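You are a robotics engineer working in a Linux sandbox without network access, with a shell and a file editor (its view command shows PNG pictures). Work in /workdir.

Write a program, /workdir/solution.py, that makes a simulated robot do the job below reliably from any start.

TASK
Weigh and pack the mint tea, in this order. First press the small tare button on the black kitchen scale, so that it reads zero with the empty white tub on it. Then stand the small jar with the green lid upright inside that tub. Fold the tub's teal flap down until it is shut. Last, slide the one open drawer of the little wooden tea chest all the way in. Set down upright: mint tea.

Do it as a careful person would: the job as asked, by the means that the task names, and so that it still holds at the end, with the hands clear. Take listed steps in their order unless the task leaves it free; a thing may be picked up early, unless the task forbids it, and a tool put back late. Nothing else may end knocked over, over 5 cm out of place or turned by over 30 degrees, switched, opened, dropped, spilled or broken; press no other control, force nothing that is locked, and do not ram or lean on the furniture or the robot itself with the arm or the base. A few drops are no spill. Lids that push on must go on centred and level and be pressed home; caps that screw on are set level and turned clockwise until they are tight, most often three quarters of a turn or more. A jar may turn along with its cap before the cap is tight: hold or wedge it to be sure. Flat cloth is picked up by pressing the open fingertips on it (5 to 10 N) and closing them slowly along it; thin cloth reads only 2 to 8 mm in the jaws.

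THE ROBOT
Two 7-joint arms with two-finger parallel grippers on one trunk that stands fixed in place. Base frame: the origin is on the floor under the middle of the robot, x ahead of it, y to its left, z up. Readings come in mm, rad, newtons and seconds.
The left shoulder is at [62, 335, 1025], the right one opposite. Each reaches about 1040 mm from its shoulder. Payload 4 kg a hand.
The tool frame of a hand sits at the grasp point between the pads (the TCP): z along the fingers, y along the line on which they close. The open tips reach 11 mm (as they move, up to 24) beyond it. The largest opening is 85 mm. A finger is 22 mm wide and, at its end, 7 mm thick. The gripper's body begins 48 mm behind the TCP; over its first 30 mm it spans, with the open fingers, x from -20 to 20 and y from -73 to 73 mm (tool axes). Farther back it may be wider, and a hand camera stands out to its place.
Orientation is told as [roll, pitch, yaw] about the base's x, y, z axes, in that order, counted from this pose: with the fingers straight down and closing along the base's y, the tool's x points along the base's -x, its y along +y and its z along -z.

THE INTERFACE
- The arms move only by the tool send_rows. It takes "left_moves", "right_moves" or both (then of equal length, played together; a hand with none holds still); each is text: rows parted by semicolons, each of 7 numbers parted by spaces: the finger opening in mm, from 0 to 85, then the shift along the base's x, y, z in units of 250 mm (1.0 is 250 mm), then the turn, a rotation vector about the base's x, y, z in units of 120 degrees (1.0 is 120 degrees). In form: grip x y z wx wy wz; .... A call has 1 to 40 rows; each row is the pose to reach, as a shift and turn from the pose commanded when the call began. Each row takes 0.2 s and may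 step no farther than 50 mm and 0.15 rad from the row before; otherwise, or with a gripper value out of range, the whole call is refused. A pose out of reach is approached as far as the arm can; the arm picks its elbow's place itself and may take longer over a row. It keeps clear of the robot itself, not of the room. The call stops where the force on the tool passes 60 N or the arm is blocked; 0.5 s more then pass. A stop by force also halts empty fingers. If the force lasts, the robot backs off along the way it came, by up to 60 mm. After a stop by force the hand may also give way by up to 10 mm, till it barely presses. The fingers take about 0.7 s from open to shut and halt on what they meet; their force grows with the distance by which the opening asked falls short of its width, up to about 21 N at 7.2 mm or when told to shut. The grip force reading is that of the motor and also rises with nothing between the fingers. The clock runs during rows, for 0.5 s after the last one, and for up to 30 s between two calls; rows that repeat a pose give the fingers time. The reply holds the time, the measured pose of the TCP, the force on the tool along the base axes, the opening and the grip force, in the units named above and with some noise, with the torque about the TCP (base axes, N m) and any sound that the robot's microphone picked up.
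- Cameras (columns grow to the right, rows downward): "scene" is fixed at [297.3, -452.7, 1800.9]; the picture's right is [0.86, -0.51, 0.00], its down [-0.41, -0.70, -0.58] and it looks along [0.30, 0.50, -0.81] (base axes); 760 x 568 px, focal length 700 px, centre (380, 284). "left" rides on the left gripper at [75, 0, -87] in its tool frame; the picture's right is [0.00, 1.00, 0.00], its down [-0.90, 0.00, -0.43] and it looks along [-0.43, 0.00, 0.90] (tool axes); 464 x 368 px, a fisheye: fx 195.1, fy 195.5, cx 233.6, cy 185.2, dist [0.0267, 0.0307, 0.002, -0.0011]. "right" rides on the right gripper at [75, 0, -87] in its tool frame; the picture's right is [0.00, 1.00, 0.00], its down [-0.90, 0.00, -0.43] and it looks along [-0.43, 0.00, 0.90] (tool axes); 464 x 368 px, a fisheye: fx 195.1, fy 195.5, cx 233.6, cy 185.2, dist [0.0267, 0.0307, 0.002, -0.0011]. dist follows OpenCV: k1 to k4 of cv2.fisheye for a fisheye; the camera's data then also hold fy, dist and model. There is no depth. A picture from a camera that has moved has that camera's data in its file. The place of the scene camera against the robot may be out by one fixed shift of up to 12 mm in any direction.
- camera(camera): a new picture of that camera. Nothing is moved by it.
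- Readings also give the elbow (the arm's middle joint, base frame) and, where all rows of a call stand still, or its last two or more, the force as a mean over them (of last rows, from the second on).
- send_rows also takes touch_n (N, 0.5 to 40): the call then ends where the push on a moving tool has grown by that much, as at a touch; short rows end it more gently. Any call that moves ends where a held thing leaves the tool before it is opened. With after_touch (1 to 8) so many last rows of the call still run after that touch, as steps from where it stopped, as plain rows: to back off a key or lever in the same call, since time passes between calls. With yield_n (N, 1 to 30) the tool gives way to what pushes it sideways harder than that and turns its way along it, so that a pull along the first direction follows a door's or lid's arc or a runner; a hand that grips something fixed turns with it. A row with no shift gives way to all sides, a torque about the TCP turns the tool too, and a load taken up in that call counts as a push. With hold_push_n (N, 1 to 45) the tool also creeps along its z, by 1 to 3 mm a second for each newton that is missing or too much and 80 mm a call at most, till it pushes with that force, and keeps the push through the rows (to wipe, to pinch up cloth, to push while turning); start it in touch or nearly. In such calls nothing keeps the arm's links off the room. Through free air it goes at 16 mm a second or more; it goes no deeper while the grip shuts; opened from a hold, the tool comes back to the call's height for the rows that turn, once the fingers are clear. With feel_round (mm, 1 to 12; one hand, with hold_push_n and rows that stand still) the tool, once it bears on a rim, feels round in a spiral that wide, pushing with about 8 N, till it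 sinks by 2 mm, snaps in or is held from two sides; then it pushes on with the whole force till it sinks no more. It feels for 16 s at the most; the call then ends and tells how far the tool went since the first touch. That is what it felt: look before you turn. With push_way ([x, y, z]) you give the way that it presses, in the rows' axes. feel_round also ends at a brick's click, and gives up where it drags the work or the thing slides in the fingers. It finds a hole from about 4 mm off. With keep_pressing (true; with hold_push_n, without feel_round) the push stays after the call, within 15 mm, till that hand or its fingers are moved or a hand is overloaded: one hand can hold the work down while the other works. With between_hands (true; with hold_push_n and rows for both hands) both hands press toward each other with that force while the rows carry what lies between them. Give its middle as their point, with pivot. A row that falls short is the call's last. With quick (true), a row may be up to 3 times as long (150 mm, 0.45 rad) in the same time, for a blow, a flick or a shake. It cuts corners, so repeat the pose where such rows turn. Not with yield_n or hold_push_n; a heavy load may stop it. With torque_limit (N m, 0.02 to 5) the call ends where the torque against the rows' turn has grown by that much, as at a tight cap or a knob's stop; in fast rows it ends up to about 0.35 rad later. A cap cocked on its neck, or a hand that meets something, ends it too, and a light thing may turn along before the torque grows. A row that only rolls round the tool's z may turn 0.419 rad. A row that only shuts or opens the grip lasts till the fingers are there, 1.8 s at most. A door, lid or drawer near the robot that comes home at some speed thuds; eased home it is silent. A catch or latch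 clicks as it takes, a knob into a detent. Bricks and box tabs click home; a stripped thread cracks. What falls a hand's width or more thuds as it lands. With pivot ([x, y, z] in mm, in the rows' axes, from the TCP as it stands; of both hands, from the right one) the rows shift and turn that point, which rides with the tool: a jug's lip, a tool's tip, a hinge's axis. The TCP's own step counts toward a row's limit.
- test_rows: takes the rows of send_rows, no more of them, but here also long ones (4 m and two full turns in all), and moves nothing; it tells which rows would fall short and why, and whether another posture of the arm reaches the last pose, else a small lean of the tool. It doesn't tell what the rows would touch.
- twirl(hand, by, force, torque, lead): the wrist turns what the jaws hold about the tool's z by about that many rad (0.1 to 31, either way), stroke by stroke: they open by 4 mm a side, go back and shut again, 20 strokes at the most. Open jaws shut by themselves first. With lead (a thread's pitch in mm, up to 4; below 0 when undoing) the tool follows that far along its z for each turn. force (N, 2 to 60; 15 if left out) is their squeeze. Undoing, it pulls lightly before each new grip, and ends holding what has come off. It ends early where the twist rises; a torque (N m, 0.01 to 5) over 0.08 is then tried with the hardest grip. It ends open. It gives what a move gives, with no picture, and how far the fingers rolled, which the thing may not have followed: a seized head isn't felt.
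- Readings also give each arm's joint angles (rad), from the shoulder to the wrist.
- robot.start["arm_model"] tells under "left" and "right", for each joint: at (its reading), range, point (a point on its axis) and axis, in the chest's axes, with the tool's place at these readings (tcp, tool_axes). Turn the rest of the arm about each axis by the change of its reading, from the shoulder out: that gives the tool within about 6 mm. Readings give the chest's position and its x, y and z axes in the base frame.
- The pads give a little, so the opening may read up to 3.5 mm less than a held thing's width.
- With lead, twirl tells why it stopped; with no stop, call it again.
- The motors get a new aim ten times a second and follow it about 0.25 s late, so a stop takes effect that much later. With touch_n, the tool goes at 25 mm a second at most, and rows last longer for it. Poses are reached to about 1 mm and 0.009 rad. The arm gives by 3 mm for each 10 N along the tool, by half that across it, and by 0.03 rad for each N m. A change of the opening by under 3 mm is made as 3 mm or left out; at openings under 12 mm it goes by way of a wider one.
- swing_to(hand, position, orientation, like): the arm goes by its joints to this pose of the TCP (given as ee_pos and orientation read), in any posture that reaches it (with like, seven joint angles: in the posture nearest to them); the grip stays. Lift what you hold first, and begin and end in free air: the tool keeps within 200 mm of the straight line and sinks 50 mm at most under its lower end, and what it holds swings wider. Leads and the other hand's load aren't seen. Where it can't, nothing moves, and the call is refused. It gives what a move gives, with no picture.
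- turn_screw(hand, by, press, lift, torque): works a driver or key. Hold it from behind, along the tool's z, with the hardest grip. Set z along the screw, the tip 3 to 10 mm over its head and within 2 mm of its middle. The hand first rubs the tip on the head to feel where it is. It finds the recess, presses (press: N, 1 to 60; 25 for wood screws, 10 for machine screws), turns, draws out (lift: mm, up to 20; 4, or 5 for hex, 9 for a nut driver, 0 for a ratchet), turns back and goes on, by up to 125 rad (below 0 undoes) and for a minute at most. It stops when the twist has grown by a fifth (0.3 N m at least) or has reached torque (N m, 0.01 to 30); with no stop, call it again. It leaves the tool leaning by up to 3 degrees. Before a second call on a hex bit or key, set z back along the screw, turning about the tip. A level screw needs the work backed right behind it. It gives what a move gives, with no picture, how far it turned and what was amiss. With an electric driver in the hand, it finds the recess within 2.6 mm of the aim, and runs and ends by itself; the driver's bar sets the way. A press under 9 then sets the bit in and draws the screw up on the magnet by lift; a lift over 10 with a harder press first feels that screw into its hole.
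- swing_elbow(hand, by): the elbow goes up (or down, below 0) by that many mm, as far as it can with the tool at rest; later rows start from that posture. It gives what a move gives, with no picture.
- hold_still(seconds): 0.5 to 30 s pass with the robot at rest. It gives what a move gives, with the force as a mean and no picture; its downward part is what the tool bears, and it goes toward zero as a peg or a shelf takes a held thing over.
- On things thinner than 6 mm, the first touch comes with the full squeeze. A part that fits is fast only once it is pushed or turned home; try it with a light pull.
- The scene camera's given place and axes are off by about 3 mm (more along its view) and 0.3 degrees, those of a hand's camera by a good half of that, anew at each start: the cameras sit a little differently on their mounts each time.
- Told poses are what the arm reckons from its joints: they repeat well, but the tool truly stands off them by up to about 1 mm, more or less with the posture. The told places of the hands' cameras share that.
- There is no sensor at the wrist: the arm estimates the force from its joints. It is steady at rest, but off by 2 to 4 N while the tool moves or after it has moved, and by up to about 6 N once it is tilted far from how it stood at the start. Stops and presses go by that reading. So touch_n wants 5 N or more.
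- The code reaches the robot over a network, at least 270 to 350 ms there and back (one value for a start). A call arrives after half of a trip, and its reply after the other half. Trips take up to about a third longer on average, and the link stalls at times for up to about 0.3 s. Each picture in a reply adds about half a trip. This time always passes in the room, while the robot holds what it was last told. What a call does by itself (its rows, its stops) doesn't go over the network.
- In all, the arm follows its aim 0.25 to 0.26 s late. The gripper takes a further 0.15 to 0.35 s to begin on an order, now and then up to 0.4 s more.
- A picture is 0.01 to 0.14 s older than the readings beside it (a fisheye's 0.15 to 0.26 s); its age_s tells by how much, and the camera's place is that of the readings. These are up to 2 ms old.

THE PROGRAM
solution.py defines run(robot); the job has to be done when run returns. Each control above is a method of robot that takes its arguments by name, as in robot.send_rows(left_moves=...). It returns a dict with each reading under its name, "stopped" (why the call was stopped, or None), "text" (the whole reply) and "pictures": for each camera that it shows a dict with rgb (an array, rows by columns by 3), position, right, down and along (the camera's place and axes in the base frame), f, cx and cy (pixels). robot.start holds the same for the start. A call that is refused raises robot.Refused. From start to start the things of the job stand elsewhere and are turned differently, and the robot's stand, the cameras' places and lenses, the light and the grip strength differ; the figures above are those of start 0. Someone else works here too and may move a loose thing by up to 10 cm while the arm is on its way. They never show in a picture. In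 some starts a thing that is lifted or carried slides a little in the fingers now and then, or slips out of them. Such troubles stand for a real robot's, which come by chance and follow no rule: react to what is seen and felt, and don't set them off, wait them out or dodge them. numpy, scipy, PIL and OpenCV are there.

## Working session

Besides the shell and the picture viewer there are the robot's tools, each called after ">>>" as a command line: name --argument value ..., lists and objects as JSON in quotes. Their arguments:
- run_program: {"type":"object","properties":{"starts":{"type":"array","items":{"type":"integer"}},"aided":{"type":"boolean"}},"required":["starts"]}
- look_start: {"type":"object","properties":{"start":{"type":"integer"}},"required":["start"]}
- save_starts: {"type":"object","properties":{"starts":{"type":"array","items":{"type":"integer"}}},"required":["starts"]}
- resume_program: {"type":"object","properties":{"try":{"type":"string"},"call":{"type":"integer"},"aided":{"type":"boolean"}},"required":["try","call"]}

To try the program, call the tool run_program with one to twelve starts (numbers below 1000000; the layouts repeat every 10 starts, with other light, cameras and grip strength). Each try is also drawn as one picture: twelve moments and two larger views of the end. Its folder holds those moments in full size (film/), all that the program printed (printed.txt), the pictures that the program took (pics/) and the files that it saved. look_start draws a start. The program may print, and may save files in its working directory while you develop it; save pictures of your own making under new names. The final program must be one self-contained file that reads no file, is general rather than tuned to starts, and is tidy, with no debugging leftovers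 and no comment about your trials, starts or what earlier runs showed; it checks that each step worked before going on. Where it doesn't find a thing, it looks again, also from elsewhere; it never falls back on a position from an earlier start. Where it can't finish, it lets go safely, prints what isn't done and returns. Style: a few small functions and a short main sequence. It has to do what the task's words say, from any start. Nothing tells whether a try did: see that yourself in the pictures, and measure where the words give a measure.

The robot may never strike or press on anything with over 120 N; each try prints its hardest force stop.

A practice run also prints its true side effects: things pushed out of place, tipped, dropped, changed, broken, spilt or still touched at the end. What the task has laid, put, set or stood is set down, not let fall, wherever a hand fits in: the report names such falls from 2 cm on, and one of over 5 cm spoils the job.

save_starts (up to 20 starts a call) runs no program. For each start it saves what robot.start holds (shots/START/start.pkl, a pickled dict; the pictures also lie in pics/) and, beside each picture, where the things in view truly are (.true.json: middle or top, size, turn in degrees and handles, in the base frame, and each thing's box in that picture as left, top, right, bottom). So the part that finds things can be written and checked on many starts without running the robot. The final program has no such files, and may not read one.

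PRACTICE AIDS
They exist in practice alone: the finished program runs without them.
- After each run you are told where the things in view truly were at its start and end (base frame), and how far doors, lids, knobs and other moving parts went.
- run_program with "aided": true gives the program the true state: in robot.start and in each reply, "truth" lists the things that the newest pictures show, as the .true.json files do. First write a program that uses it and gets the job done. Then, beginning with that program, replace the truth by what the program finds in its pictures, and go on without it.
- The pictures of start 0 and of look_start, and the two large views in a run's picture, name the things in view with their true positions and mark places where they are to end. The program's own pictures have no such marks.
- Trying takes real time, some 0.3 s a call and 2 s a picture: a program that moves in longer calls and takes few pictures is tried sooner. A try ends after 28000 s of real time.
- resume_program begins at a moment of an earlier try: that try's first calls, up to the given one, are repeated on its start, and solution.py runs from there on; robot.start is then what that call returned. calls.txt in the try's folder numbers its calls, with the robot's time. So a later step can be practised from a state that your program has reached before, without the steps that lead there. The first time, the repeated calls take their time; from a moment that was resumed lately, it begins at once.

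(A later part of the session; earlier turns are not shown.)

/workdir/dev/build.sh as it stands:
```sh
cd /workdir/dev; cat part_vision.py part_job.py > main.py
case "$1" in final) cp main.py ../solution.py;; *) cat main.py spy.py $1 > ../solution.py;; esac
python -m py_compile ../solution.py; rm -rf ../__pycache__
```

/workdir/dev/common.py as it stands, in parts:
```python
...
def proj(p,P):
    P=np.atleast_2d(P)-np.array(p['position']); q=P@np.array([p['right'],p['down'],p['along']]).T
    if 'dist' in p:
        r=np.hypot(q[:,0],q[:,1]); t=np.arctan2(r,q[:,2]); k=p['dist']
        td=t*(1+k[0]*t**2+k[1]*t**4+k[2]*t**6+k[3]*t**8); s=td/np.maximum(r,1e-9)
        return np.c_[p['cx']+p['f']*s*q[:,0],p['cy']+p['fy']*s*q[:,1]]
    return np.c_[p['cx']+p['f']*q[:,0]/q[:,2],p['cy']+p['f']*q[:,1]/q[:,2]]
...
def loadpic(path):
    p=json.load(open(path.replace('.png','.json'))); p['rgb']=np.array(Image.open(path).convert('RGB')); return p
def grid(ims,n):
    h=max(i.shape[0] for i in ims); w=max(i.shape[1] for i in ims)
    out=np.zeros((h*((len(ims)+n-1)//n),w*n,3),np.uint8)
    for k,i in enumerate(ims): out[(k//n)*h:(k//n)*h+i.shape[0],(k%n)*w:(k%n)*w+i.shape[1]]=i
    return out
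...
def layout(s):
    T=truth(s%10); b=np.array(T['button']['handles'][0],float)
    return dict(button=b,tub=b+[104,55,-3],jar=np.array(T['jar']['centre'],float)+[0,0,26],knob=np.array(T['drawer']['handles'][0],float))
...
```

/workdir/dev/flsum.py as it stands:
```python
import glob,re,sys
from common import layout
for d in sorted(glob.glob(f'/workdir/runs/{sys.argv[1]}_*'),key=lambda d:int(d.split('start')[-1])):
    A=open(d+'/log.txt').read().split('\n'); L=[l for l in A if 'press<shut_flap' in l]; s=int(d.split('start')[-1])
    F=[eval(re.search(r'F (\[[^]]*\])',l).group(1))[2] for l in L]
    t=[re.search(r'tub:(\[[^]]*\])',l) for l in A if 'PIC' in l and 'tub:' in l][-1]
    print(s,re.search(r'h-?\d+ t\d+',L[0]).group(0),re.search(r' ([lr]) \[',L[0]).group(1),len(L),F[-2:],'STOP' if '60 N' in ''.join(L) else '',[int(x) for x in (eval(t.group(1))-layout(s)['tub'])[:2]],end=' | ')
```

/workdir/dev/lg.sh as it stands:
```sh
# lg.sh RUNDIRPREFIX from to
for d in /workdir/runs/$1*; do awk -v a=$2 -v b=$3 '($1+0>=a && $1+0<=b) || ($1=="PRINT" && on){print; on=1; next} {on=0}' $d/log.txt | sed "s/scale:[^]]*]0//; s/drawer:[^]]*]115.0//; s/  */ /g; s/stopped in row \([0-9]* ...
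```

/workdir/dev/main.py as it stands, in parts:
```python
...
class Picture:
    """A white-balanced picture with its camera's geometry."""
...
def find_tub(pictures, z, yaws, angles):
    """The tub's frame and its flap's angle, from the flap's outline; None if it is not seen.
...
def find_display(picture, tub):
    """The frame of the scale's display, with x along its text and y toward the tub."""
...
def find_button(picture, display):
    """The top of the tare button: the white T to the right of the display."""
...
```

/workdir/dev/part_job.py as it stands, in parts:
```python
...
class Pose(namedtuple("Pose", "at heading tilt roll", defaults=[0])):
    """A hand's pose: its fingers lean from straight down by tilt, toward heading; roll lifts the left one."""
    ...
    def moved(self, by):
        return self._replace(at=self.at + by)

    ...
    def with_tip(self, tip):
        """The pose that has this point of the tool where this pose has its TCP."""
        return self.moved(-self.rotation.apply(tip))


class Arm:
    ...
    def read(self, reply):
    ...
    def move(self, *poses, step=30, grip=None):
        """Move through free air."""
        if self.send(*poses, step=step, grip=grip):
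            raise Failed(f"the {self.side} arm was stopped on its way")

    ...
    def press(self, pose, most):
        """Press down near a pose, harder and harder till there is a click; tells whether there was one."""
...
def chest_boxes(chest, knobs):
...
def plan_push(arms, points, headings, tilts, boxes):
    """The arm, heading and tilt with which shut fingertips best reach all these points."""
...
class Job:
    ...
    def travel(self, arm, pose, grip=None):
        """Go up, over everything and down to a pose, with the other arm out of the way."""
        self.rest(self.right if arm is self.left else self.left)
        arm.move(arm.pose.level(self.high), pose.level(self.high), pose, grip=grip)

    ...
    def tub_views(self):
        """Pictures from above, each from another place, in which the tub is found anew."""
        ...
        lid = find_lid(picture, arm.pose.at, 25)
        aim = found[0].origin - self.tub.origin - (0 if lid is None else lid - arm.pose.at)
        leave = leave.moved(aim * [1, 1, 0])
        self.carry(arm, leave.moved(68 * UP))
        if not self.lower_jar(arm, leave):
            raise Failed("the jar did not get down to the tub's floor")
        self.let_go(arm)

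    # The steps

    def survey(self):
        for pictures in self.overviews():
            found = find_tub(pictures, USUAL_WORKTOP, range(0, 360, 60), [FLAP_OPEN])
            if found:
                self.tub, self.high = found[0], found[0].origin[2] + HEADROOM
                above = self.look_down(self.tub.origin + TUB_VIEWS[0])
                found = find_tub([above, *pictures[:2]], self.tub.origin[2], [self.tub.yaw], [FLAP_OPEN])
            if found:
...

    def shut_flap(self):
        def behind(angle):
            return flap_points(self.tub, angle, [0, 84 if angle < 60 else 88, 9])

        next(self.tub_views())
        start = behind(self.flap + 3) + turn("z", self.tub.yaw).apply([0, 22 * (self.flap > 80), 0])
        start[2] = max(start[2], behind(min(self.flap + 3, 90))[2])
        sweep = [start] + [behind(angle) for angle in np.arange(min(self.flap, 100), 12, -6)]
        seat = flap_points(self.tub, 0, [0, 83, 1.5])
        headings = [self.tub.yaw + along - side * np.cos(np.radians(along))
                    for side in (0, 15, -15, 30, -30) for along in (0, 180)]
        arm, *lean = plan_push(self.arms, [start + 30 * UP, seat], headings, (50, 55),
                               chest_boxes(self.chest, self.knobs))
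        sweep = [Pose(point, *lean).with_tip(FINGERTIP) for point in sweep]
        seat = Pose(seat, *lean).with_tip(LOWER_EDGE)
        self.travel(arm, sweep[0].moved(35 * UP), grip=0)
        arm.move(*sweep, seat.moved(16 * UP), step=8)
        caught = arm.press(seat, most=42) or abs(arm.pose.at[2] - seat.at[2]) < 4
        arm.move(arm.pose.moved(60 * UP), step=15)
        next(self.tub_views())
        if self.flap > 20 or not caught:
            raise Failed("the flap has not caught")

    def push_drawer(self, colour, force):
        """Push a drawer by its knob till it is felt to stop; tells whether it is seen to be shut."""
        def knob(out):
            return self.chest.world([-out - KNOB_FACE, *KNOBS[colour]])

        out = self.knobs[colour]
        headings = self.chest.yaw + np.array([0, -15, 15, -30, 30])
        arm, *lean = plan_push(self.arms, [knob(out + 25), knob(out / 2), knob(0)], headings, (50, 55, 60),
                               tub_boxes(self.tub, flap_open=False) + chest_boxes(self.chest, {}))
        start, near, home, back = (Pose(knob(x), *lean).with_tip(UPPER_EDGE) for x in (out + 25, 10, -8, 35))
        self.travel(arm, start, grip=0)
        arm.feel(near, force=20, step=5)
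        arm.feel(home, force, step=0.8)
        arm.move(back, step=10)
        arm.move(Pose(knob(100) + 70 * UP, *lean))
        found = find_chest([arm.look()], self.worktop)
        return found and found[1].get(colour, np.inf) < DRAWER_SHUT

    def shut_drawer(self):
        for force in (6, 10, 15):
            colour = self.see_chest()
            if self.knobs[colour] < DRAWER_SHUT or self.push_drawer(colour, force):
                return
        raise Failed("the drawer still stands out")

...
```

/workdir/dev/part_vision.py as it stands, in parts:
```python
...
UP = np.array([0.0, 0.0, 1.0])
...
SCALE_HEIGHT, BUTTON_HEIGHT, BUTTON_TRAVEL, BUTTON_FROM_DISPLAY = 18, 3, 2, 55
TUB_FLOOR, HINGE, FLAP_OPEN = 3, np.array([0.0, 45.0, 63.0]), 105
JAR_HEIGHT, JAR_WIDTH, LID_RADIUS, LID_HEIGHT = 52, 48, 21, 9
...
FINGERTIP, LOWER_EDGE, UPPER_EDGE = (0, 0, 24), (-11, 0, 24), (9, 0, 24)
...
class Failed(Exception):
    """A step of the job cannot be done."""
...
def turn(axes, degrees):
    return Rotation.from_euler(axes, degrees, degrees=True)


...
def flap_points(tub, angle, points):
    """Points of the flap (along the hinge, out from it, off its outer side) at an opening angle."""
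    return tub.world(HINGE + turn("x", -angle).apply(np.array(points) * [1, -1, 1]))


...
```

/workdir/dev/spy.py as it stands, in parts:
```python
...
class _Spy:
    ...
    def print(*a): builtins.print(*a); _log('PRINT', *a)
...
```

>>> run_program --starts '[21,29,34,102,13]' --aided true

```text
start 21: the program ran to its end; ended at 81 s after 28 calls; force stops 0; side effects: none; picture: runs/033_start21/film.png
truly, at the start (base frame, mm): kitchen scale tare button middle [594.0, -127.0, 959.0], slid to -0.0 (shut 0.0, open 2.0); mint tea jar middle [766.0, 144.0, 966.0], turned 147.0 degrees; dummy keeper tub top [698.0, -72.0, 961.0], turned 0.0 degrees; dummy keeper lid middle [698.0, -14.0, 1071.0], turned to 105.0 degrees (shut 0.0, open 105.0); mint tea drawer middle [846.0, 50.0, 972.0], slid to 115.0 (shut 0.0, open 115.0)
truly, at the end (base frame, mm): kitchen scale tare button middle [594.0, -127.0, 959.0], slid to -0.0 (shut 0.0, open 2.0); mint tea jar middle [766.0, 144.0, 966.0], turned 147.0 degrees; dummy keeper tub top [698.0, -72.0, 961.0], turned 0.0 degrees; dummy keeper lid middle [698.0, -78.0, 1021.0], turned to -0.0 degrees (shut 0.0, open 105.0); mint tea drawer middle [846.0, 50.0, 972.0], slid to 115.0 (shut 0.0, open 115.0); dummy keeper tub middle [698.0, -72.0, 988.0], turned 0.0 degrees; kitchen scale middle [680.0, -72.0, 949.0], turned -90.0 degrees; used tea mug middle [900.0, -209.0, 986.0], turned -90.0 degrees; berry tea jar middle [950.0, -52.0, 1062.0], turned -85.0 degrees; berry tea drawer middle [961.0, -52.0, 1055.0], slid to 0.0 (shut 0.0, open 115.0); camomile tea jar middle [950.0, -52.0, 979.0], turned -88.0 degrees; camomile tea drawer middle [961.0, -52.0, 972.0], slid to 0.0 (shut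 0.0, open 115.0); fennel tea jar middle [950.0, 50.0, 1062.0], turned -105.0 degrees; fennel tea drawer middle [961.0, 50.0, 1055.0], slid to 0.0 (shut 0.0, open 115.0); used beaker middle [900.0, -342.0, 985.0], turned -90.0 degrees; pine tea chest middle [990.0, 50.0, 1027.0], turned -90.0 degrees
truly, parts that move: kitchen scale tare button slides from 0 (shut) to 2 (open) mm: -0 at the start, -0 to -0 on the way, -0 at the end; dummy keeper lid turns from 0 (shut) to 105 (open) degrees: 105 at the start, -0 to 105 on the way, -0 at the end; mint tea drawer slides from 0 (shut) to 115 (open) mm: 115 at the start, 115 to 115 on the way, 115 at the end; baby jar carousel turns from 0 (shut) to 360 (open) degrees: -0 at the start, -0 to -0 on the way, -0 at the end; berry tea drawer slides from 0 (shut) to 115 (open) mm: 0 at the start, 0 to 0 on the way, 0 at the end; fennel tea drawer slides from 0 (shut) to 115 (open) mm: 0 at the start, 0 to 0 on the way, 0 at the end; camomile tea drawer slides from 0 (shut) to 115 (open) mm: 0 at the start, 0 to 0 on the way, 0 at the end; alarm battery flap turns from 0 (shut) to 150 (open) degrees: 0 at the start, 0 to 0 on the way, 0 at the end

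start 29: the program ran to its end; ended at 65 s after 27 calls; force stops 0; side effects: none; picture: runs/033_start29/film.png
truly, at the start (base frame, mm): kitchen scale tare button middle [644.0, -162.0, 959.0], slid to -0.0 (shut 0.0, open 2.0); mint tea jar middle [561.0, 119.0, 966.0], turned 89.0 degrees; dummy keeper tub top [748.0, -107.0, 961.0], turned 0.0 degrees; dummy keeper lid middle [748.0, -49.0, 1071.0], turned to 105.0 degrees (shut 0.0, open 105.0); mint tea drawer middle [896.0, 50.0, 972.0], slid to 115.0 (shut 0.0, open 115.0)
truly, at the end (base frame, mm): kitchen scale tare button middle [644.0, -162.0, 959.0], slid to -0.0 (shut 0.0, open 2.0); mint tea jar middle [561.0, 119.0, 966.0], turned 89.0 degrees; dummy keeper tub top [747.0, -107.0, 961.0], turned 0.0 degrees; dummy keeper lid middle [747.0, -113.0, 1021.0], turned to -0.0 degrees (shut 0.0, open 105.0); mint tea drawer middle [896.0, 50.0, 972.0], slid to 115.0 (shut 0.0, open 115.0); dummy keeper tub middle [747.0, -107.0, 988.0], turned 0.0 degrees; kitchen scale middle [730.0, -107.0, 949.0], turned -90.0 degrees; used tea mug middle [950.0, -244.0, 986.0], turned -90.0 degrees; berry tea jar middle [1000.0, -52.0, 1062.0], turned -85.0 degrees; berry tea drawer middle [1011.0, -52.0, 1055.0], slid to 0.0 (shut 0.0, open 115.0); camomile tea jar middle [1000.0, -52.0, 979.0], turned -88.0 degrees; camomile tea drawer middle [1011.0, -52.0, 972.0], slid to 0.0 (shut 0.0, open 115.0); used beaker middle [950.0, -377.0, 985.0], turned -90.0 degrees; fennel tea jar middle [1000.0, 50.0, 1062.0], turned -105.0 degrees; fennel tea drawer middle [1011.0, 50.0, 1055.0], slid to 0.0 (shut 0.0, open 115.0); pine tea chest middle [1040.0, 50.0, 1027.0], turned -90.0 degrees
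truly, parts that move: kitchen scale tare button slides from 0 (shut) to 2 (open) mm: -0 at the start, -0 to -0 on the way, -0 at the end; dummy keeper lid turns from 0 (shut) to 105 (open) degrees: 105 at the start, -0 to 105 on the way, -0 at the end; mint tea drawer slides from 0 (shut) to 115 (open) mm: 115 at the start, 115 to 115 on the way, 115 at the end; baby jar carousel turns from 0 (shut) to 360 (open) degrees: -0 at the start, -0 to -0 on the way, -0 at the end; berry tea drawer slides from 0 (shut) to 115 (open) mm: 0 at the start, 0 to 0 on the way, 0 at the end; fennel tea drawer slides from 0 (shut) to 115 (open) mm: 0 at the start, 0 to 0 on the way, 0 at the end; camomile tea drawer slides from 0 (shut) to 115 (open) mm: 0 at the start, 0 to 0 on the way, 0 at the end; alarm battery flap turns from 0 (shut) to 150 (open) degrees: 0 at the start, 0 to 0 on the way, 0 at the end

start 34: the program ran to its end; ended at 67 s after 26 calls; force stops 0; side effects: none; picture: runs/033_start34/film.png
truly, at the start (base frame, mm): kitchen scale tare button middle [594.0, -225.0, 959.0], slid to -0.0 (shut 0.0, open 2.0); mint tea jar middle [767.0, 48.0, 966.0], turned 138.0 degrees; dummy keeper tub top [698.0, -170.0, 961.0], turned 0.0 degrees; dummy keeper lid middle [698.0, -112.0, 1071.0], turned to 105.0 degrees (shut 0.0, open 105.0); mint tea drawer middle [846.0, 100.0, 972.0], slid to 115.0 (shut 0.0, open 115.0)
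truly, at the end (base frame, mm): kitchen scale tare button middle [594.0, -225.0, 959.0], slid to -0.0 (shut 0.0, open 2.0); mint tea jar middle [767.0, 48.0, 966.0], turned 138.0 degrees; dummy keeper tub top [698.0, -170.0, 961.0], turned 0.0 degrees; dummy keeper lid middle [698.0, -176.0, 1021.0], turned to -0.0 degrees (shut 0.0, open 105.0); mint tea drawer middle [846.0, 100.0, 972.0], slid to 115.0 (shut 0.0, open 115.0); dummy keeper tub middle [698.0, -170.0, 988.0], turned 0.0 degrees; kitchen scale middle [680.0, -170.0, 949.0], turned -90.0 degrees; used tea mug middle [900.0, -307.0, 986.0], turned -90.0 degrees; used beaker middle [900.0, -440.0, 985.0], turned -90.0 degrees; berry tea jar middle [950.0, -2.0, 1062.0], turned -85.0 degrees; berry tea drawer middle [961.0, -2.0, 1055.0], slid to 0.0 (shut 0.0, open 115.0); camomile tea jar middle [950.0, -2.0, 979.0], turned -88.0 degrees; camomile tea drawer middle [961.0, -2.0, 972.0], slid to 0.0 (shut 0.0, open 115.0); alarm battery flap middle [1044.0, -160.0, 1220.0], turned to 0.0 degrees (shut 0.0, open 150.0); fennel tea jar middle [950.0, 100.0, 1062.0], turned -105.0 degrees; fennel tea drawer middle [961.0, 100.0, 1055.0], slid to 0.0 (shut 0.0, open 115.0)
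truly, parts that move: kitchen scale tare button slides from 0 (shut) to 2 (open) mm: -0 at the start, -0 to -0 on the way, -0 at the end; dummy keeper lid turns from 0 (shut) to 105 (open) degrees: 105 at the start, -0 to 105 on the way, -0 at the end; mint tea drawer slides from 0 (shut) to 115 (open) mm: 115 at the start, 115 to 115 on the way, 115 at the end; baby jar carousel turns from 0 (shut) to 360 (open) degrees: -0 at the start, -0 to -0 on the way, -0 at the end; alarm battery flap turns from 0 (shut) to 150 (open) degrees: 0 at the start, 0 to 0 on the way, 0 at the end; berry tea drawer slides from 0 (shut) to 115 (open) mm: 0 at the start, 0 to 0 on the way, 0 at the end; fennel tea drawer slides from 0 (shut) to 115 (open) mm: 0 at the start, 0 to 0 on the way, 0 at the end; camomile tea drawer slides from 0 (shut) to 115 (open) mm: 0 at the start, 0 to 0 on the way, 0 at the end

start 102: the program ran to its end; ended at 73 s after 29 calls; force stops 0; side effects: none; picture: runs/033_start102/film.png
truly, at the start (base frame, mm): kitchen scale tare button middle [644.0, -9.0, 959.0], slid to -0.0 (shut 0.0, open 2.0); mint tea jar middle [571.0, 374.0, 966.0], turned 58.0 degrees; dummy keeper lid middle [748.0, 104.0, 1071.0], turned to 105.0 degrees (shut 0.0, open 105.0); mint tea drawer middle [896.0, 150.0, 972.0], slid to 115.0 (shut 0.0, open 115.0)
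truly, at the end (base frame, mm): kitchen scale tare button middle [644.0, -9.0, 959.0], slid to -0.0 (shut 0.0, open 2.0); mint tea jar middle [571.0, 374.0, 966.0], turned 58.0 degrees; dummy keeper tub top [752.0, 45.0, 961.0], turned -3.0 degrees; dummy keeper lid middle [751.0, 39.0, 1021.0], turned to -0.0 degrees (shut 0.0, open 105.0); mint tea drawer middle [896.0, 150.0, 972.0], slid to 115.0 (shut 0.0, open 115.0); dummy keeper tub middle [752.0, 45.0, 988.0], turned -3.0 degrees; kitchen scale middle [730.0, 46.0, 949.0], turned -90.0 degrees; used tea mug middle [950.0, -91.0, 986.0], turned -90.0 degrees; berry tea jar middle [1000.0, 48.0, 1062.0], turned -85.0 degrees; berry tea drawer middle [1011.0, 48.0, 1055.0], slid to 0.0 (shut 0.0, open 115.0); camomile tea jar middle [1000.0, 48.0, 979.0], turned -88.0 degrees; camomile tea drawer middle [1011.0, 48.0, 972.0], slid to 0.0 (shut 0.0, open 115.0); fennel tea jar middle [1000.0, 150.0, 1062.0], turned -105.0 degrees; fennel tea drawer middle [1011.0, 150.0, 1055.0], slid to 0.0 (shut 0.0, open 115.0); used beaker middle [950.0, -224.0, 985.0], turned -90.0 degrees; pine tea chest middle [1040.0, 150.0, 1027.0], turned -90.0 degrees
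truly, parts that move: kitchen scale tare button slides from 0 (shut) to 2 (open) mm: -0 at the start, -0 to -0 on the way, -0 at the end; dummy keeper lid turns from 0 (shut) to 105 (open) degrees: 105 at the start, -0 to 105 on the way, -0 at the end; mint tea drawer slides from 0 (shut) to 115 (open) mm: 115 at the start, 115 to 115 on the way, 115 at the end; baby jar carousel turns from 0 (shut) to 360 (open) degrees: -0 at the start, -0 to -0 on the way, -0 at the end; berry tea drawer slides from 0 (shut) to 115 (open) mm: 0 at the start, 0 to 0 on the way, 0 at the end; fennel tea drawer slides from 0 (shut) to 115 (open) mm: 0 at the start, 0 to 0 on the way, 0 at the end; camomile tea drawer slides from 0 (shut) to 115 (open) mm: 0 at the start, 0 to 0 on the way, 0 at the end; rooibos tea drawer slides from 0 (shut) to 115 (open) mm: 0 at the start, 0 to 0 on the way, 0 at the end

start 13: the program ran to its end; ended at 67 s after 25 calls; force stops 0; side effects: none; picture: runs/033_start13/film.png
truly, at the start (base frame, mm): kitchen scale tare button middle [538.0, -185.0, 959.0], slid to -0.0 (shut 0.0, open 2.0); mint tea jar middle [767.0, 3.0, 966.0], turned 67.0 degrees; dummy keeper tub top [642.0, -130.0, 961.0], turned 0.0 degrees; dummy keeper lid middle [642.0, -72.0, 1071.0], turned to 105.0 degrees (shut 0.0, open 105.0); mint tea drawer middle [846.0, 100.0, 972.0], slid to 115.0 (shut 0.0, open 115.0); dummy keeper tub middle [642.0, -130.0, 988.0], turned 0.0 degrees; kitchen scale middle [624.0, -130.0, 949.0], turned -90.0 degrees
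truly, at the end (base frame, mm): kitchen scale tare button middle [538.0, -185.0, 959.0], slid to -0.0 (shut 0.0, open 2.0); mint tea jar middle [767.0, 3.0, 966.0], turned 67.0 degrees; dummy keeper tub top [641.0, -130.0, 961.0], turned 0.0 degrees; dummy keeper lid middle [641.0, -136.0, 1021.0], turned to -0.0 degrees (shut 0.0, open 105.0); mint tea drawer middle [846.0, 100.0, 972.0], slid to 115.0 (shut 0.0, open 115.0); dummy keeper tub middle [641.0, -130.0, 988.0], turned 0.0 degrees; kitchen scale middle [624.0, -130.0, 949.0], turned -90.0 degrees; used tea mug middle [844.0, -267.0, 986.0], turned -90.0 degrees; used beaker middle [844.0, -400.0, 985.0], turned -90.0 degrees; berry tea jar middle [950.0, -2.0, 1062.0], turned -85.0 degrees; berry tea drawer middle [961.0, -2.0, 1055.0], slid to 0.0 (shut 0.0, open 115.0); camomile tea jar middle [950.0, -2.0, 979.0], turned -88.0 degrees; camomile tea drawer middle [961.0, -2.0, 972.0], slid to 0.0 (shut 0.0, open 115.0); fennel tea jar middle [950.0, 100.0, 1062.0], turned -105.0 degrees; fennel tea drawer middle [961.0, 100.0, 1055.0], slid to 0.0 (shut 0.0, open 115.0); alarm battery flap middle [1044.0, -160.0, 1220.0], turned to 0.0 degrees (shut 0.0, open 150.0)
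truly, parts that move: kitchen scale tare button slides from 0 (shut) to 2 (open) mm: -0 at the start, -0 to -0 on the way, -0 at the end; dummy keeper lid turns from 0 (shut) to 105 (open) degrees: 105 at the start, -0 to 105 on the way, -0 at the end; mint tea drawer slides from 0 (shut) to 115 (open) mm: 115 at the start, 115 to 115 on the way, 115 at the end; baby jar carousel turns from 0 (shut) to 360 (open) degrees: -0 at the start, -0 to -0 on the way, -0 at the end; berry tea drawer slides from 0 (shut) to 115 (open) mm: 0 at the start, 0 to 0 on the way, 0 at the end; fennel tea drawer slides from 0 (shut) to 115 (open) mm: 0 at the start, 0 to 0 on the way, 0 at the end; camomile tea drawer slides from 0 (shut) to 115 (open) mm: 0 at the start, 0 to 0 on the way, 0 at the end; alarm battery flap turns from 0 (shut) to 150 (open) degrees: 0 at the start, 0 to 0 on the way, 0 at the end
```

```bash
cd /workdir/dev; python flsum.py 033; echo; bash lg.sh 033_start34 15 50 150 | cut -d' ' -f1,2,5-
```

```text
13 h0 t5 r 8 [16.6, 14.8]  [-1, 0] | 21 h-0 t11 r 9 [14.9, 14.5]  [0, 0] | 29 h0 t17 r 10 [14.0, 13.7]  [-1, 0] | 34 h-0 t8 r 9 [16.2, 15.6]  [0, 0] | 102 h0 t26 l 11 [17.6, 17.8]  [4, -1] | 
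15 51.9 [706.3,-210.7,1065.8] h-0 t8 F [0.0,1.1,0.6] M -0.19 g 0.0 q [0.1,0.8,-0.3,0.6,0.3,1.6,-0.3]
16 54.6 [706.2,-210.9,1052.7] h-0 t8 F [0.5,0.4,1.2] M -0.07 g 0.0 ["touch10] q [0.1,0.8,-0.3,0.6,0.3,1.6,-0.3]
17 55.8 [706.2,-210.9,1052.4] h-0 t8 F [-0.4,0.3,2.8] M -0.16 g 0.0 q [0.1,0.8,-0.3,0.6,0.3,1.6,-0.3]
18 57.0 [706.2,-211.0,1052.2] h-0 t8 F [-0.8,-0.1,6.0] M -0.06 g 0.0 q [0.1,0.8,-0.3,0.6,0.3,1.6,-0.3]
19 58.4 [706.1,-210.9,1051.7] h-0 t9 F [-0.5,0.1,8.9] M -0.12 g 0.0 q [0.1,0.8,-0.3,0.6,0.3,1.6,-0.3]
20 59.6 [706.1,-210.9,1051.5] h-0 t9 F [-0.6,-1.6,10.8] M 0.06 g 0.0 q [0.1,0.8,-0.3,0.6,0.3,1.6,-0.3]
21 60.8 [706.0,-210.9,1051.3] h-0 t9 F [-0.1,-2.3,13.3] M 0.23 g 0.0 q [0.1,0.8,-0.3,0.7,0.3,1.6,-0.3]
22 62.0 [705.9,-211.2,1051.3] h-0 t9 F [-0.4,-1.4,14.8] M 0.12 g 0.0 q [0.1,0.8,-0.3,0.7,0.3,1.5,-0.3]
23 63.2 [705.9,-211.2,1051.1] h-0 t9 F [-1.1,-1.9,16.2] M 0.13 g 0.0 q [0.1,0.8,-0.3,0.7,0.3,1.5,-0.3]
24 64.4 [705.6,-210.1,1048.3] h-0 t9 F [-2.4,-1.0,15.6] M 0.21 g 0.0 ['heard: click'] q [0.1,0.8,-0.3,0.7,0.3,1.5,-0.3]
25 66.4 [706.8,-211.3,1065.5] h-0 t8 F [0.8,1.4,-1.0] M -0.19 g 0.0 q [0.1,0.8,-0.3,0.6,0.3,1.6,-0.3]
26 PIC _run jar:[767,48,966]0 lid:[698,-176,1021]-0.0 tub:[698,-170,988]0
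```

```bash
cd /workdir/dev; cat > t3.py <<'E'
from common import *
import main as M, re
E=[];O=[]
for d in sorted(glob.glob('/workdir/runs/01[456]_*')):
    pics=sorted(p for p in glob.glob(d+'/pics/*.png') if '000_' not in p)
    for l in open(d+'/log.txt'):
        m=re.match(r'\d+ PIC (\d+) \w+ look_down<tub_views<shut_flap',l)
        t=re.search(r'tub:(\[[^]]*\])',l); a=re.search(r'lid:\[[^]]*\]([-\d.]+)',l)
        if m and t and a:
            p=M.Picture(loadpic(pics[int(m.group(1))-1])); f=M.find_tub([p],958,[0],(105,50,0))
            (E if float(a.group(1))<20 else O).append([*(f[0].origin-eval(t.group(1)))[:2],f[0].yaw,f[1]-float(a.group(1))])
for X in (O,E): X=np.array(X); print(len(X),X.mean(0).round(1),X.std(0).round(1),abs(X).max(0).round(1))
E
python t3.py
```

```text
24 [ 0.7 -0.9  0.2  0.3] [1.1 1.5 0.4 0.5] [3.1 5.7 1.6 1.4]
24 [-1.4 -1.6 -0.4  8. ] [0.9 1.4 0.5 1.5] [ 2.8  5.6  1.3 10.6]
```

```bash
cd /workdir/dev; cat >> t3.py <<'E'
print([(round(a[0],1),round(a[1],1)) for a in np.array(O).tolist()]); print([(round(a[0],1),round(a[1],1)) for a in np.array(E).tolist()])
E
python t3.py; cat > t4.py <<'E'
import glob,re
from common import *
out=[]
for d in sorted(glob.glob('/workdir/runs/01[4-7]_*')):
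    L=[l for l in open(d+'/log.txt') if 'feel<press<shut_flap' in l]; s=int(d.split('start')[-1])
    if L: p=eval(re.search(r' [lr] (\[[^]]*\])',L[0]).group(1)); out.append((s,round(45-(p[1]-layout(s)['tub'][1]),1)))
print(out)
E
python t4.py
```

```text
24 [ 0.7 -0.9  0.2  0.3] [1.1 1.5 0.4 0.5] [3.1 5.7 1.6 1.4]
24 [-1.4 -1.6 -0.4  8. ] [0.9 1.4 0.5 1.5] [ 2.8  5.6  1.3 10.6]
[(1.7, 1.6), (-1.5, -1.9), (1.3, -0.4), (3.1, -5.7), (0.5, -0.6), (0.4, -1.1), (1.5, -2.6), (1.5, -0.6), (0.4, -0.1), (0.8, -2.0), (-0.0, -1.1), (0.7, -0.0), (0.2, -0.7), (-1.2, -1.2), (-0.2, -1.6), (0.8, -1.3), (0.3, 0.5), (0.7, 1.4), (1.5, -0.6), (1.9, 1.5), (2.5, -0.3), (0.2, -2.3), (0.2, -1.4), (-1.0, -0.2)]
[(-0.9, -0.2), (-2.5, -3.1), (-0.1, -1.9), (1.3, -5.6), (-2.2, -2.0), (-1.6, -1.5), (-0.9, -2.5), (-1.7, -1.0), (-1.8, -0.5), (-1.8, -4.2), (-1.7, -1.5), (-1.3, -1.3), (-2.6, 0.1), (-2.8, -1.7), (-2.2, -2.8), (-0.8, -1.3), (-1.7, 0.2), (-1.5, 0.8), (-0.8, -2.1), (-0.1, -0.2), (-0.3, -2.0), (-1.7, -2.3), (-1.9, -1.5), (-2.3, -0.5)]
[(21, np.float64(81.5)), (22, np.float64(84.3)), (23, np.float64(83.4)), (24, np.float64(89.2)), (25, np.float64(82.7)), (26, np.float64(84.5)), (27, np.float64(84.6)), (28, np.float64(83.3)), (29, np.float64(82.6)), (20, np.float64(85.5)), (26, np.float64(83.6)), (30, np.float64(82.1)), (31, np.float64(83.8)), (32, np.float64(84.0)), (33, np.float64(85.0)), (34, np.float64(84.5)), (35, np.float64(82.1)), (36, np.float64(82.3)), (37, np.float64(83.7)), (0, np.float64(82.1)), (15, np.float64(83.0)), (17, np.float64(84.5)), (26, np.float64(84.5)), (3, np.float64(82.6)), (100, np.float64(83.7)), (101, np.float64(84.2)), (102, np.float64(83.1)), (103, np.float64(86.0)), (105, np.float64(82.6)), (106, np.float64(85.0)), (107, np.float64(82.4)), (108, np.float64(83.3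)), (109, np.float64(83.5)), (112, np.float64(81.5)), (118, np.float64(83.5))]
```

```bash
cd /workdir/dev; cat > t5.py <<'E'
from common import *
import main as M, re, sys
d=glob.glob(f'/workdir/runs/{sys.argv[1]}')[0]; s=int(d.split('start')[-1]); L=layout(s)
pics=sorted(p for p in glob.glob(d+'/pics/*.png') if '000_' not in p)
for l in open(d+'/log.txt'):
    m=re.match(r'\d+ PIC (\d+) (\w+) (\S+)',l)
    if m and m.group(2)!='scene':
        p=M.Picture(loadpic(pics[int(m.group(1))-1])); f=M.find_tub([p],958,[0],(105,0))
        if f:
            D=M.find_display(p,f[0]); b=D and M.find_button(p,D)
            print(m.group(1),m.group(2),m.group(3)[:30],p.eye.round(),(f[0].origin-L['tub']).round(1),round(f[0].yaw,1),round(f[1],1),None if b is None else (b-L['button']).round(1))
E
python t5.py 014_start24
```

```text
1 right overviews<survey [ 438. -152. 1341.] [-3.4 -3.3  0. ] 0.0 104.3 [ 2.6 -3.4  0. ]
2 left overviews<survey [ 437.  400. 1343.] [-7.6 -2.7  0. ] -2.9 108.0 [-3.9  2.9  0. ]
4 right look_down<survey [ 654. -212. 1318.] [ 2.9 -5.4  0. ] 0.2 105.1 [ 3.6 -2.8  0. ]
5 right look_down<tub_views<<genexpr>< [ 647. -212. 1318.] [ 2.6 -5.6  0. ] 0.3 105.1 [ 2.9 -4.1  0. ]
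8 right look_down<tub_views<pack_jar [ 648. -213. 1317.] [ 3.  -5.7  0. ] 0.3 105.0 [ 3.8 -3.3  0. ]
12 right into_tub<pack_jar [ 706. -155. 1234.] [ 2.7 -1.4  0. ] 0.0 104.6 [154.9  45.4   0. ]
13 right look_down<tub_views<pack_jar [ 649. -213. 1317.] [ 2.1 -5.5  0. ] 0.3 105.0 [ 3.4 -3.5  0. ]
14 right look_down<tub_views<shut_flap [ 649. -214. 1317.] [ 2.1 -5.7  0. ] 0.1 105.0 [ 3.7 -3.9  0. ]
15 right look_down<tub_views<shut_flap [ 648. -214. 1317.] [-0.7 -5.6  0. ] -0.8 7.0 [ 3.6 -3.2  0. ]
16 left see_chest<shut_drawer [ 676.  119. 1192.] [-4.6 -2.8  0. ] -0.7 -0.6 None
```

```bash
cd /workdir/dev; python - <<'E'
s=open('part_job.py').read()
a=s.index("    def shut_flap(self):"); b=s.index("    def push_drawer(self")
s=s[:a]+'''    def shut_flap(self):
        next(self.tub_views())
        if self.flap > FLAP_DOWN:
            self.fold_flap()
            next(self.tub_views())
        caught = self.flap < FLAP_DOWN and self.latch_flap()
        next(self.tub_views())
        if self.flap > FLAP_DOWN or not caught:
            raise Failed("the flap has not caught")

'''+s[b:]
a=s.index("    def push_drawer(self"); b=s.index("    def shut_drawer(self")
push=s[a:b]; s=s[:a]+s[b:]
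new='''    # Pushing things shut

    def fold_flap(self):
        """Push the flap over from behind, till it lies on its catch."""
        def behind(angle):
            return flap_points(self.tub, angle, [0, 84 if angle < 60 else 88, 9])

        start = behind(self.flap + 3) + turn("z", self.tub.yaw).apply([0, 22 * (self.flap > 80), 0])
        start[2] = max(start[2], behind(min(self.flap + 3, 90))[2])
        sweep = [start] + [behind(angle) for angle in np.linspace(min(self.flap, 100), 10, 16)]
        headings = [self.tub.yaw + along - side * np.cos(np.radians(along))
                    for side in (0, 15, -15, 30, -30) for along in (0, 180)]
        arm, *lean = plan_push(self.arms, [start + 30 * UP, sweep[-1]], headings, (50, 55),
                               chest_boxes(self.chest, self.knobs))
        sweep = [Pose(point, *lean).with_tip(FINGERTIP) for point in sweep]
        self.travel(arm, sweep[0].moved(35 * UP), grip=0)
        arm.move(*sweep, step=8)

    def latch_flap(self):
        """Press the flap home over the tub's wall, steeply, so that the tub stays put; tells whether it is home."""
        seat = flap_points(self.tub, 0, [0, 83, 1.5])
        headings = [self.tub.yaw + along + side for side in (0, 15, -15, 30, -30) for along in (0, 180)]
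        arm, *lean = plan_push(self.arms, [seat + 15 * UP], headings, range(5, 55, 2), chest_boxes(self.chest, self.knobs))
        seat = Pose(seat, *lean).with_tip(LOWER_EDGE)
        self.travel(arm, seat.moved(30 * UP), grip=0)
        caught = arm.press(seat, most=35) or abs(arm.pose.at[2] - seat.at[2]) < 4
        arm.move(arm.pose.moved(35 * UP), step=5)
        return caught

'''+push
s=s.replace("    # The steps\n",new+"    # The steps\n")
open('part_job.py','w').write(s)
s=open('part_vision.py').read()
s=s.replace("TUB_FLOOR, HINGE, FLAP_OPEN = 3, np.array([0.0, 45.0, 63.0]), 105","TUB_FLOOR, HINGE, FLAP_OPEN, FLAP_DOWN = 3, np.array([0.0, 45.0, 63.0]), 105, 25")
open('part_vision.py','w').write(s)
E
bash build.sh; for r in 017_start104 016_start1 016_start2 016_start4 016_start8 016_start9; do echo $r; grep -n "look_down<see_jar" ../runs/$r/log.txt | grep PIC | awk '{print $3,$4,$6}' | head -6 | tr '\n' ';'; echo; done; ls ../runs/017_start104/pics/*.png | wc -l
```

```text
017_start104
9 right ;13 right ;17 right ;21 right ;25 right ;27 right ;
016_start1
9 right jar:[766,144,966]0;13 right jar:[668,55,964]90;17 right jar:[668,55,964]90;21 right jar:[668,55,964]90;25 right jar:[668,55,964]90;27 right jar:[668,55,964]90;
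016_start2
9 right jar:[571,374,966]0;13 right jar:[736,44,986]90;17 right jar:[736,44,986]90;21 right jar:[736,44,986]90;25 right jar:[736,44,986]90;27 right jar:[736,44,986]90;
016_start4
9 right jar:[767,48,966]0;13 right jar:[464292,8184,-59981]44;24 right lid:[698,-112,1071]105.0;35 right lid:[698,-112,1071]105.0;46 right lid:[698,-112,1071]105.0;57 right lid:[698,-112,1071]105.0;
016_start8
9 right jar:[521,224,966]0;13 right jar:[118,-143,69]90;24 right jar:[118,-143,69]90;35 right jar:[118,-143,69]90;46 right jar:[118,-143,69]90;57 right jar:[118,-143,69]90;
016_start9
9 right jar:[561,119,966]0;13 right jar:[570,-59,964]90;17 right jar:[570,-59,964]90;18 right jar:[570,-59,964]90;22 right jar:[570,-59,964]90;23 right jar:[570,-59,964]90;
84
```

```bash
cd /workdir/dev; cat > t6.py <<'E'
from common import *
def pic(run,n): return sorted(p for p in glob.glob(f'/workdir/runs/{run}/pics/*.png') if '000_' not in p)[n-1]
if __name__=='__main__':
    ims=[];crops=[]
    for run,n,c in (('017_start104',13,[757,-36,964]),('016_start1',13,[668,55,964]),('016_start2',13,[736,44,986]),('016_start9',13,[570,-59,964]),('016_start9',17,[570,-59,964]),('017_start104',17,[757,-36,964])):
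        p=loadpic(pic(run,n)); ims.append(p['rgb']); u,v=proj(p,c)[0].astype(int)
        crops.append(cv2.resize(p['rgb'][max(v-35,0):v+35,max(u-35,0):u+35],(232,232),interpolation=cv2.INTER_CUBIC))
    Image.fromarray(np.vstack([grid(ims,3),grid(crops,6)])).save('/workdir/view/a.png')
E
python t6.py
```

```text
(no output)
```

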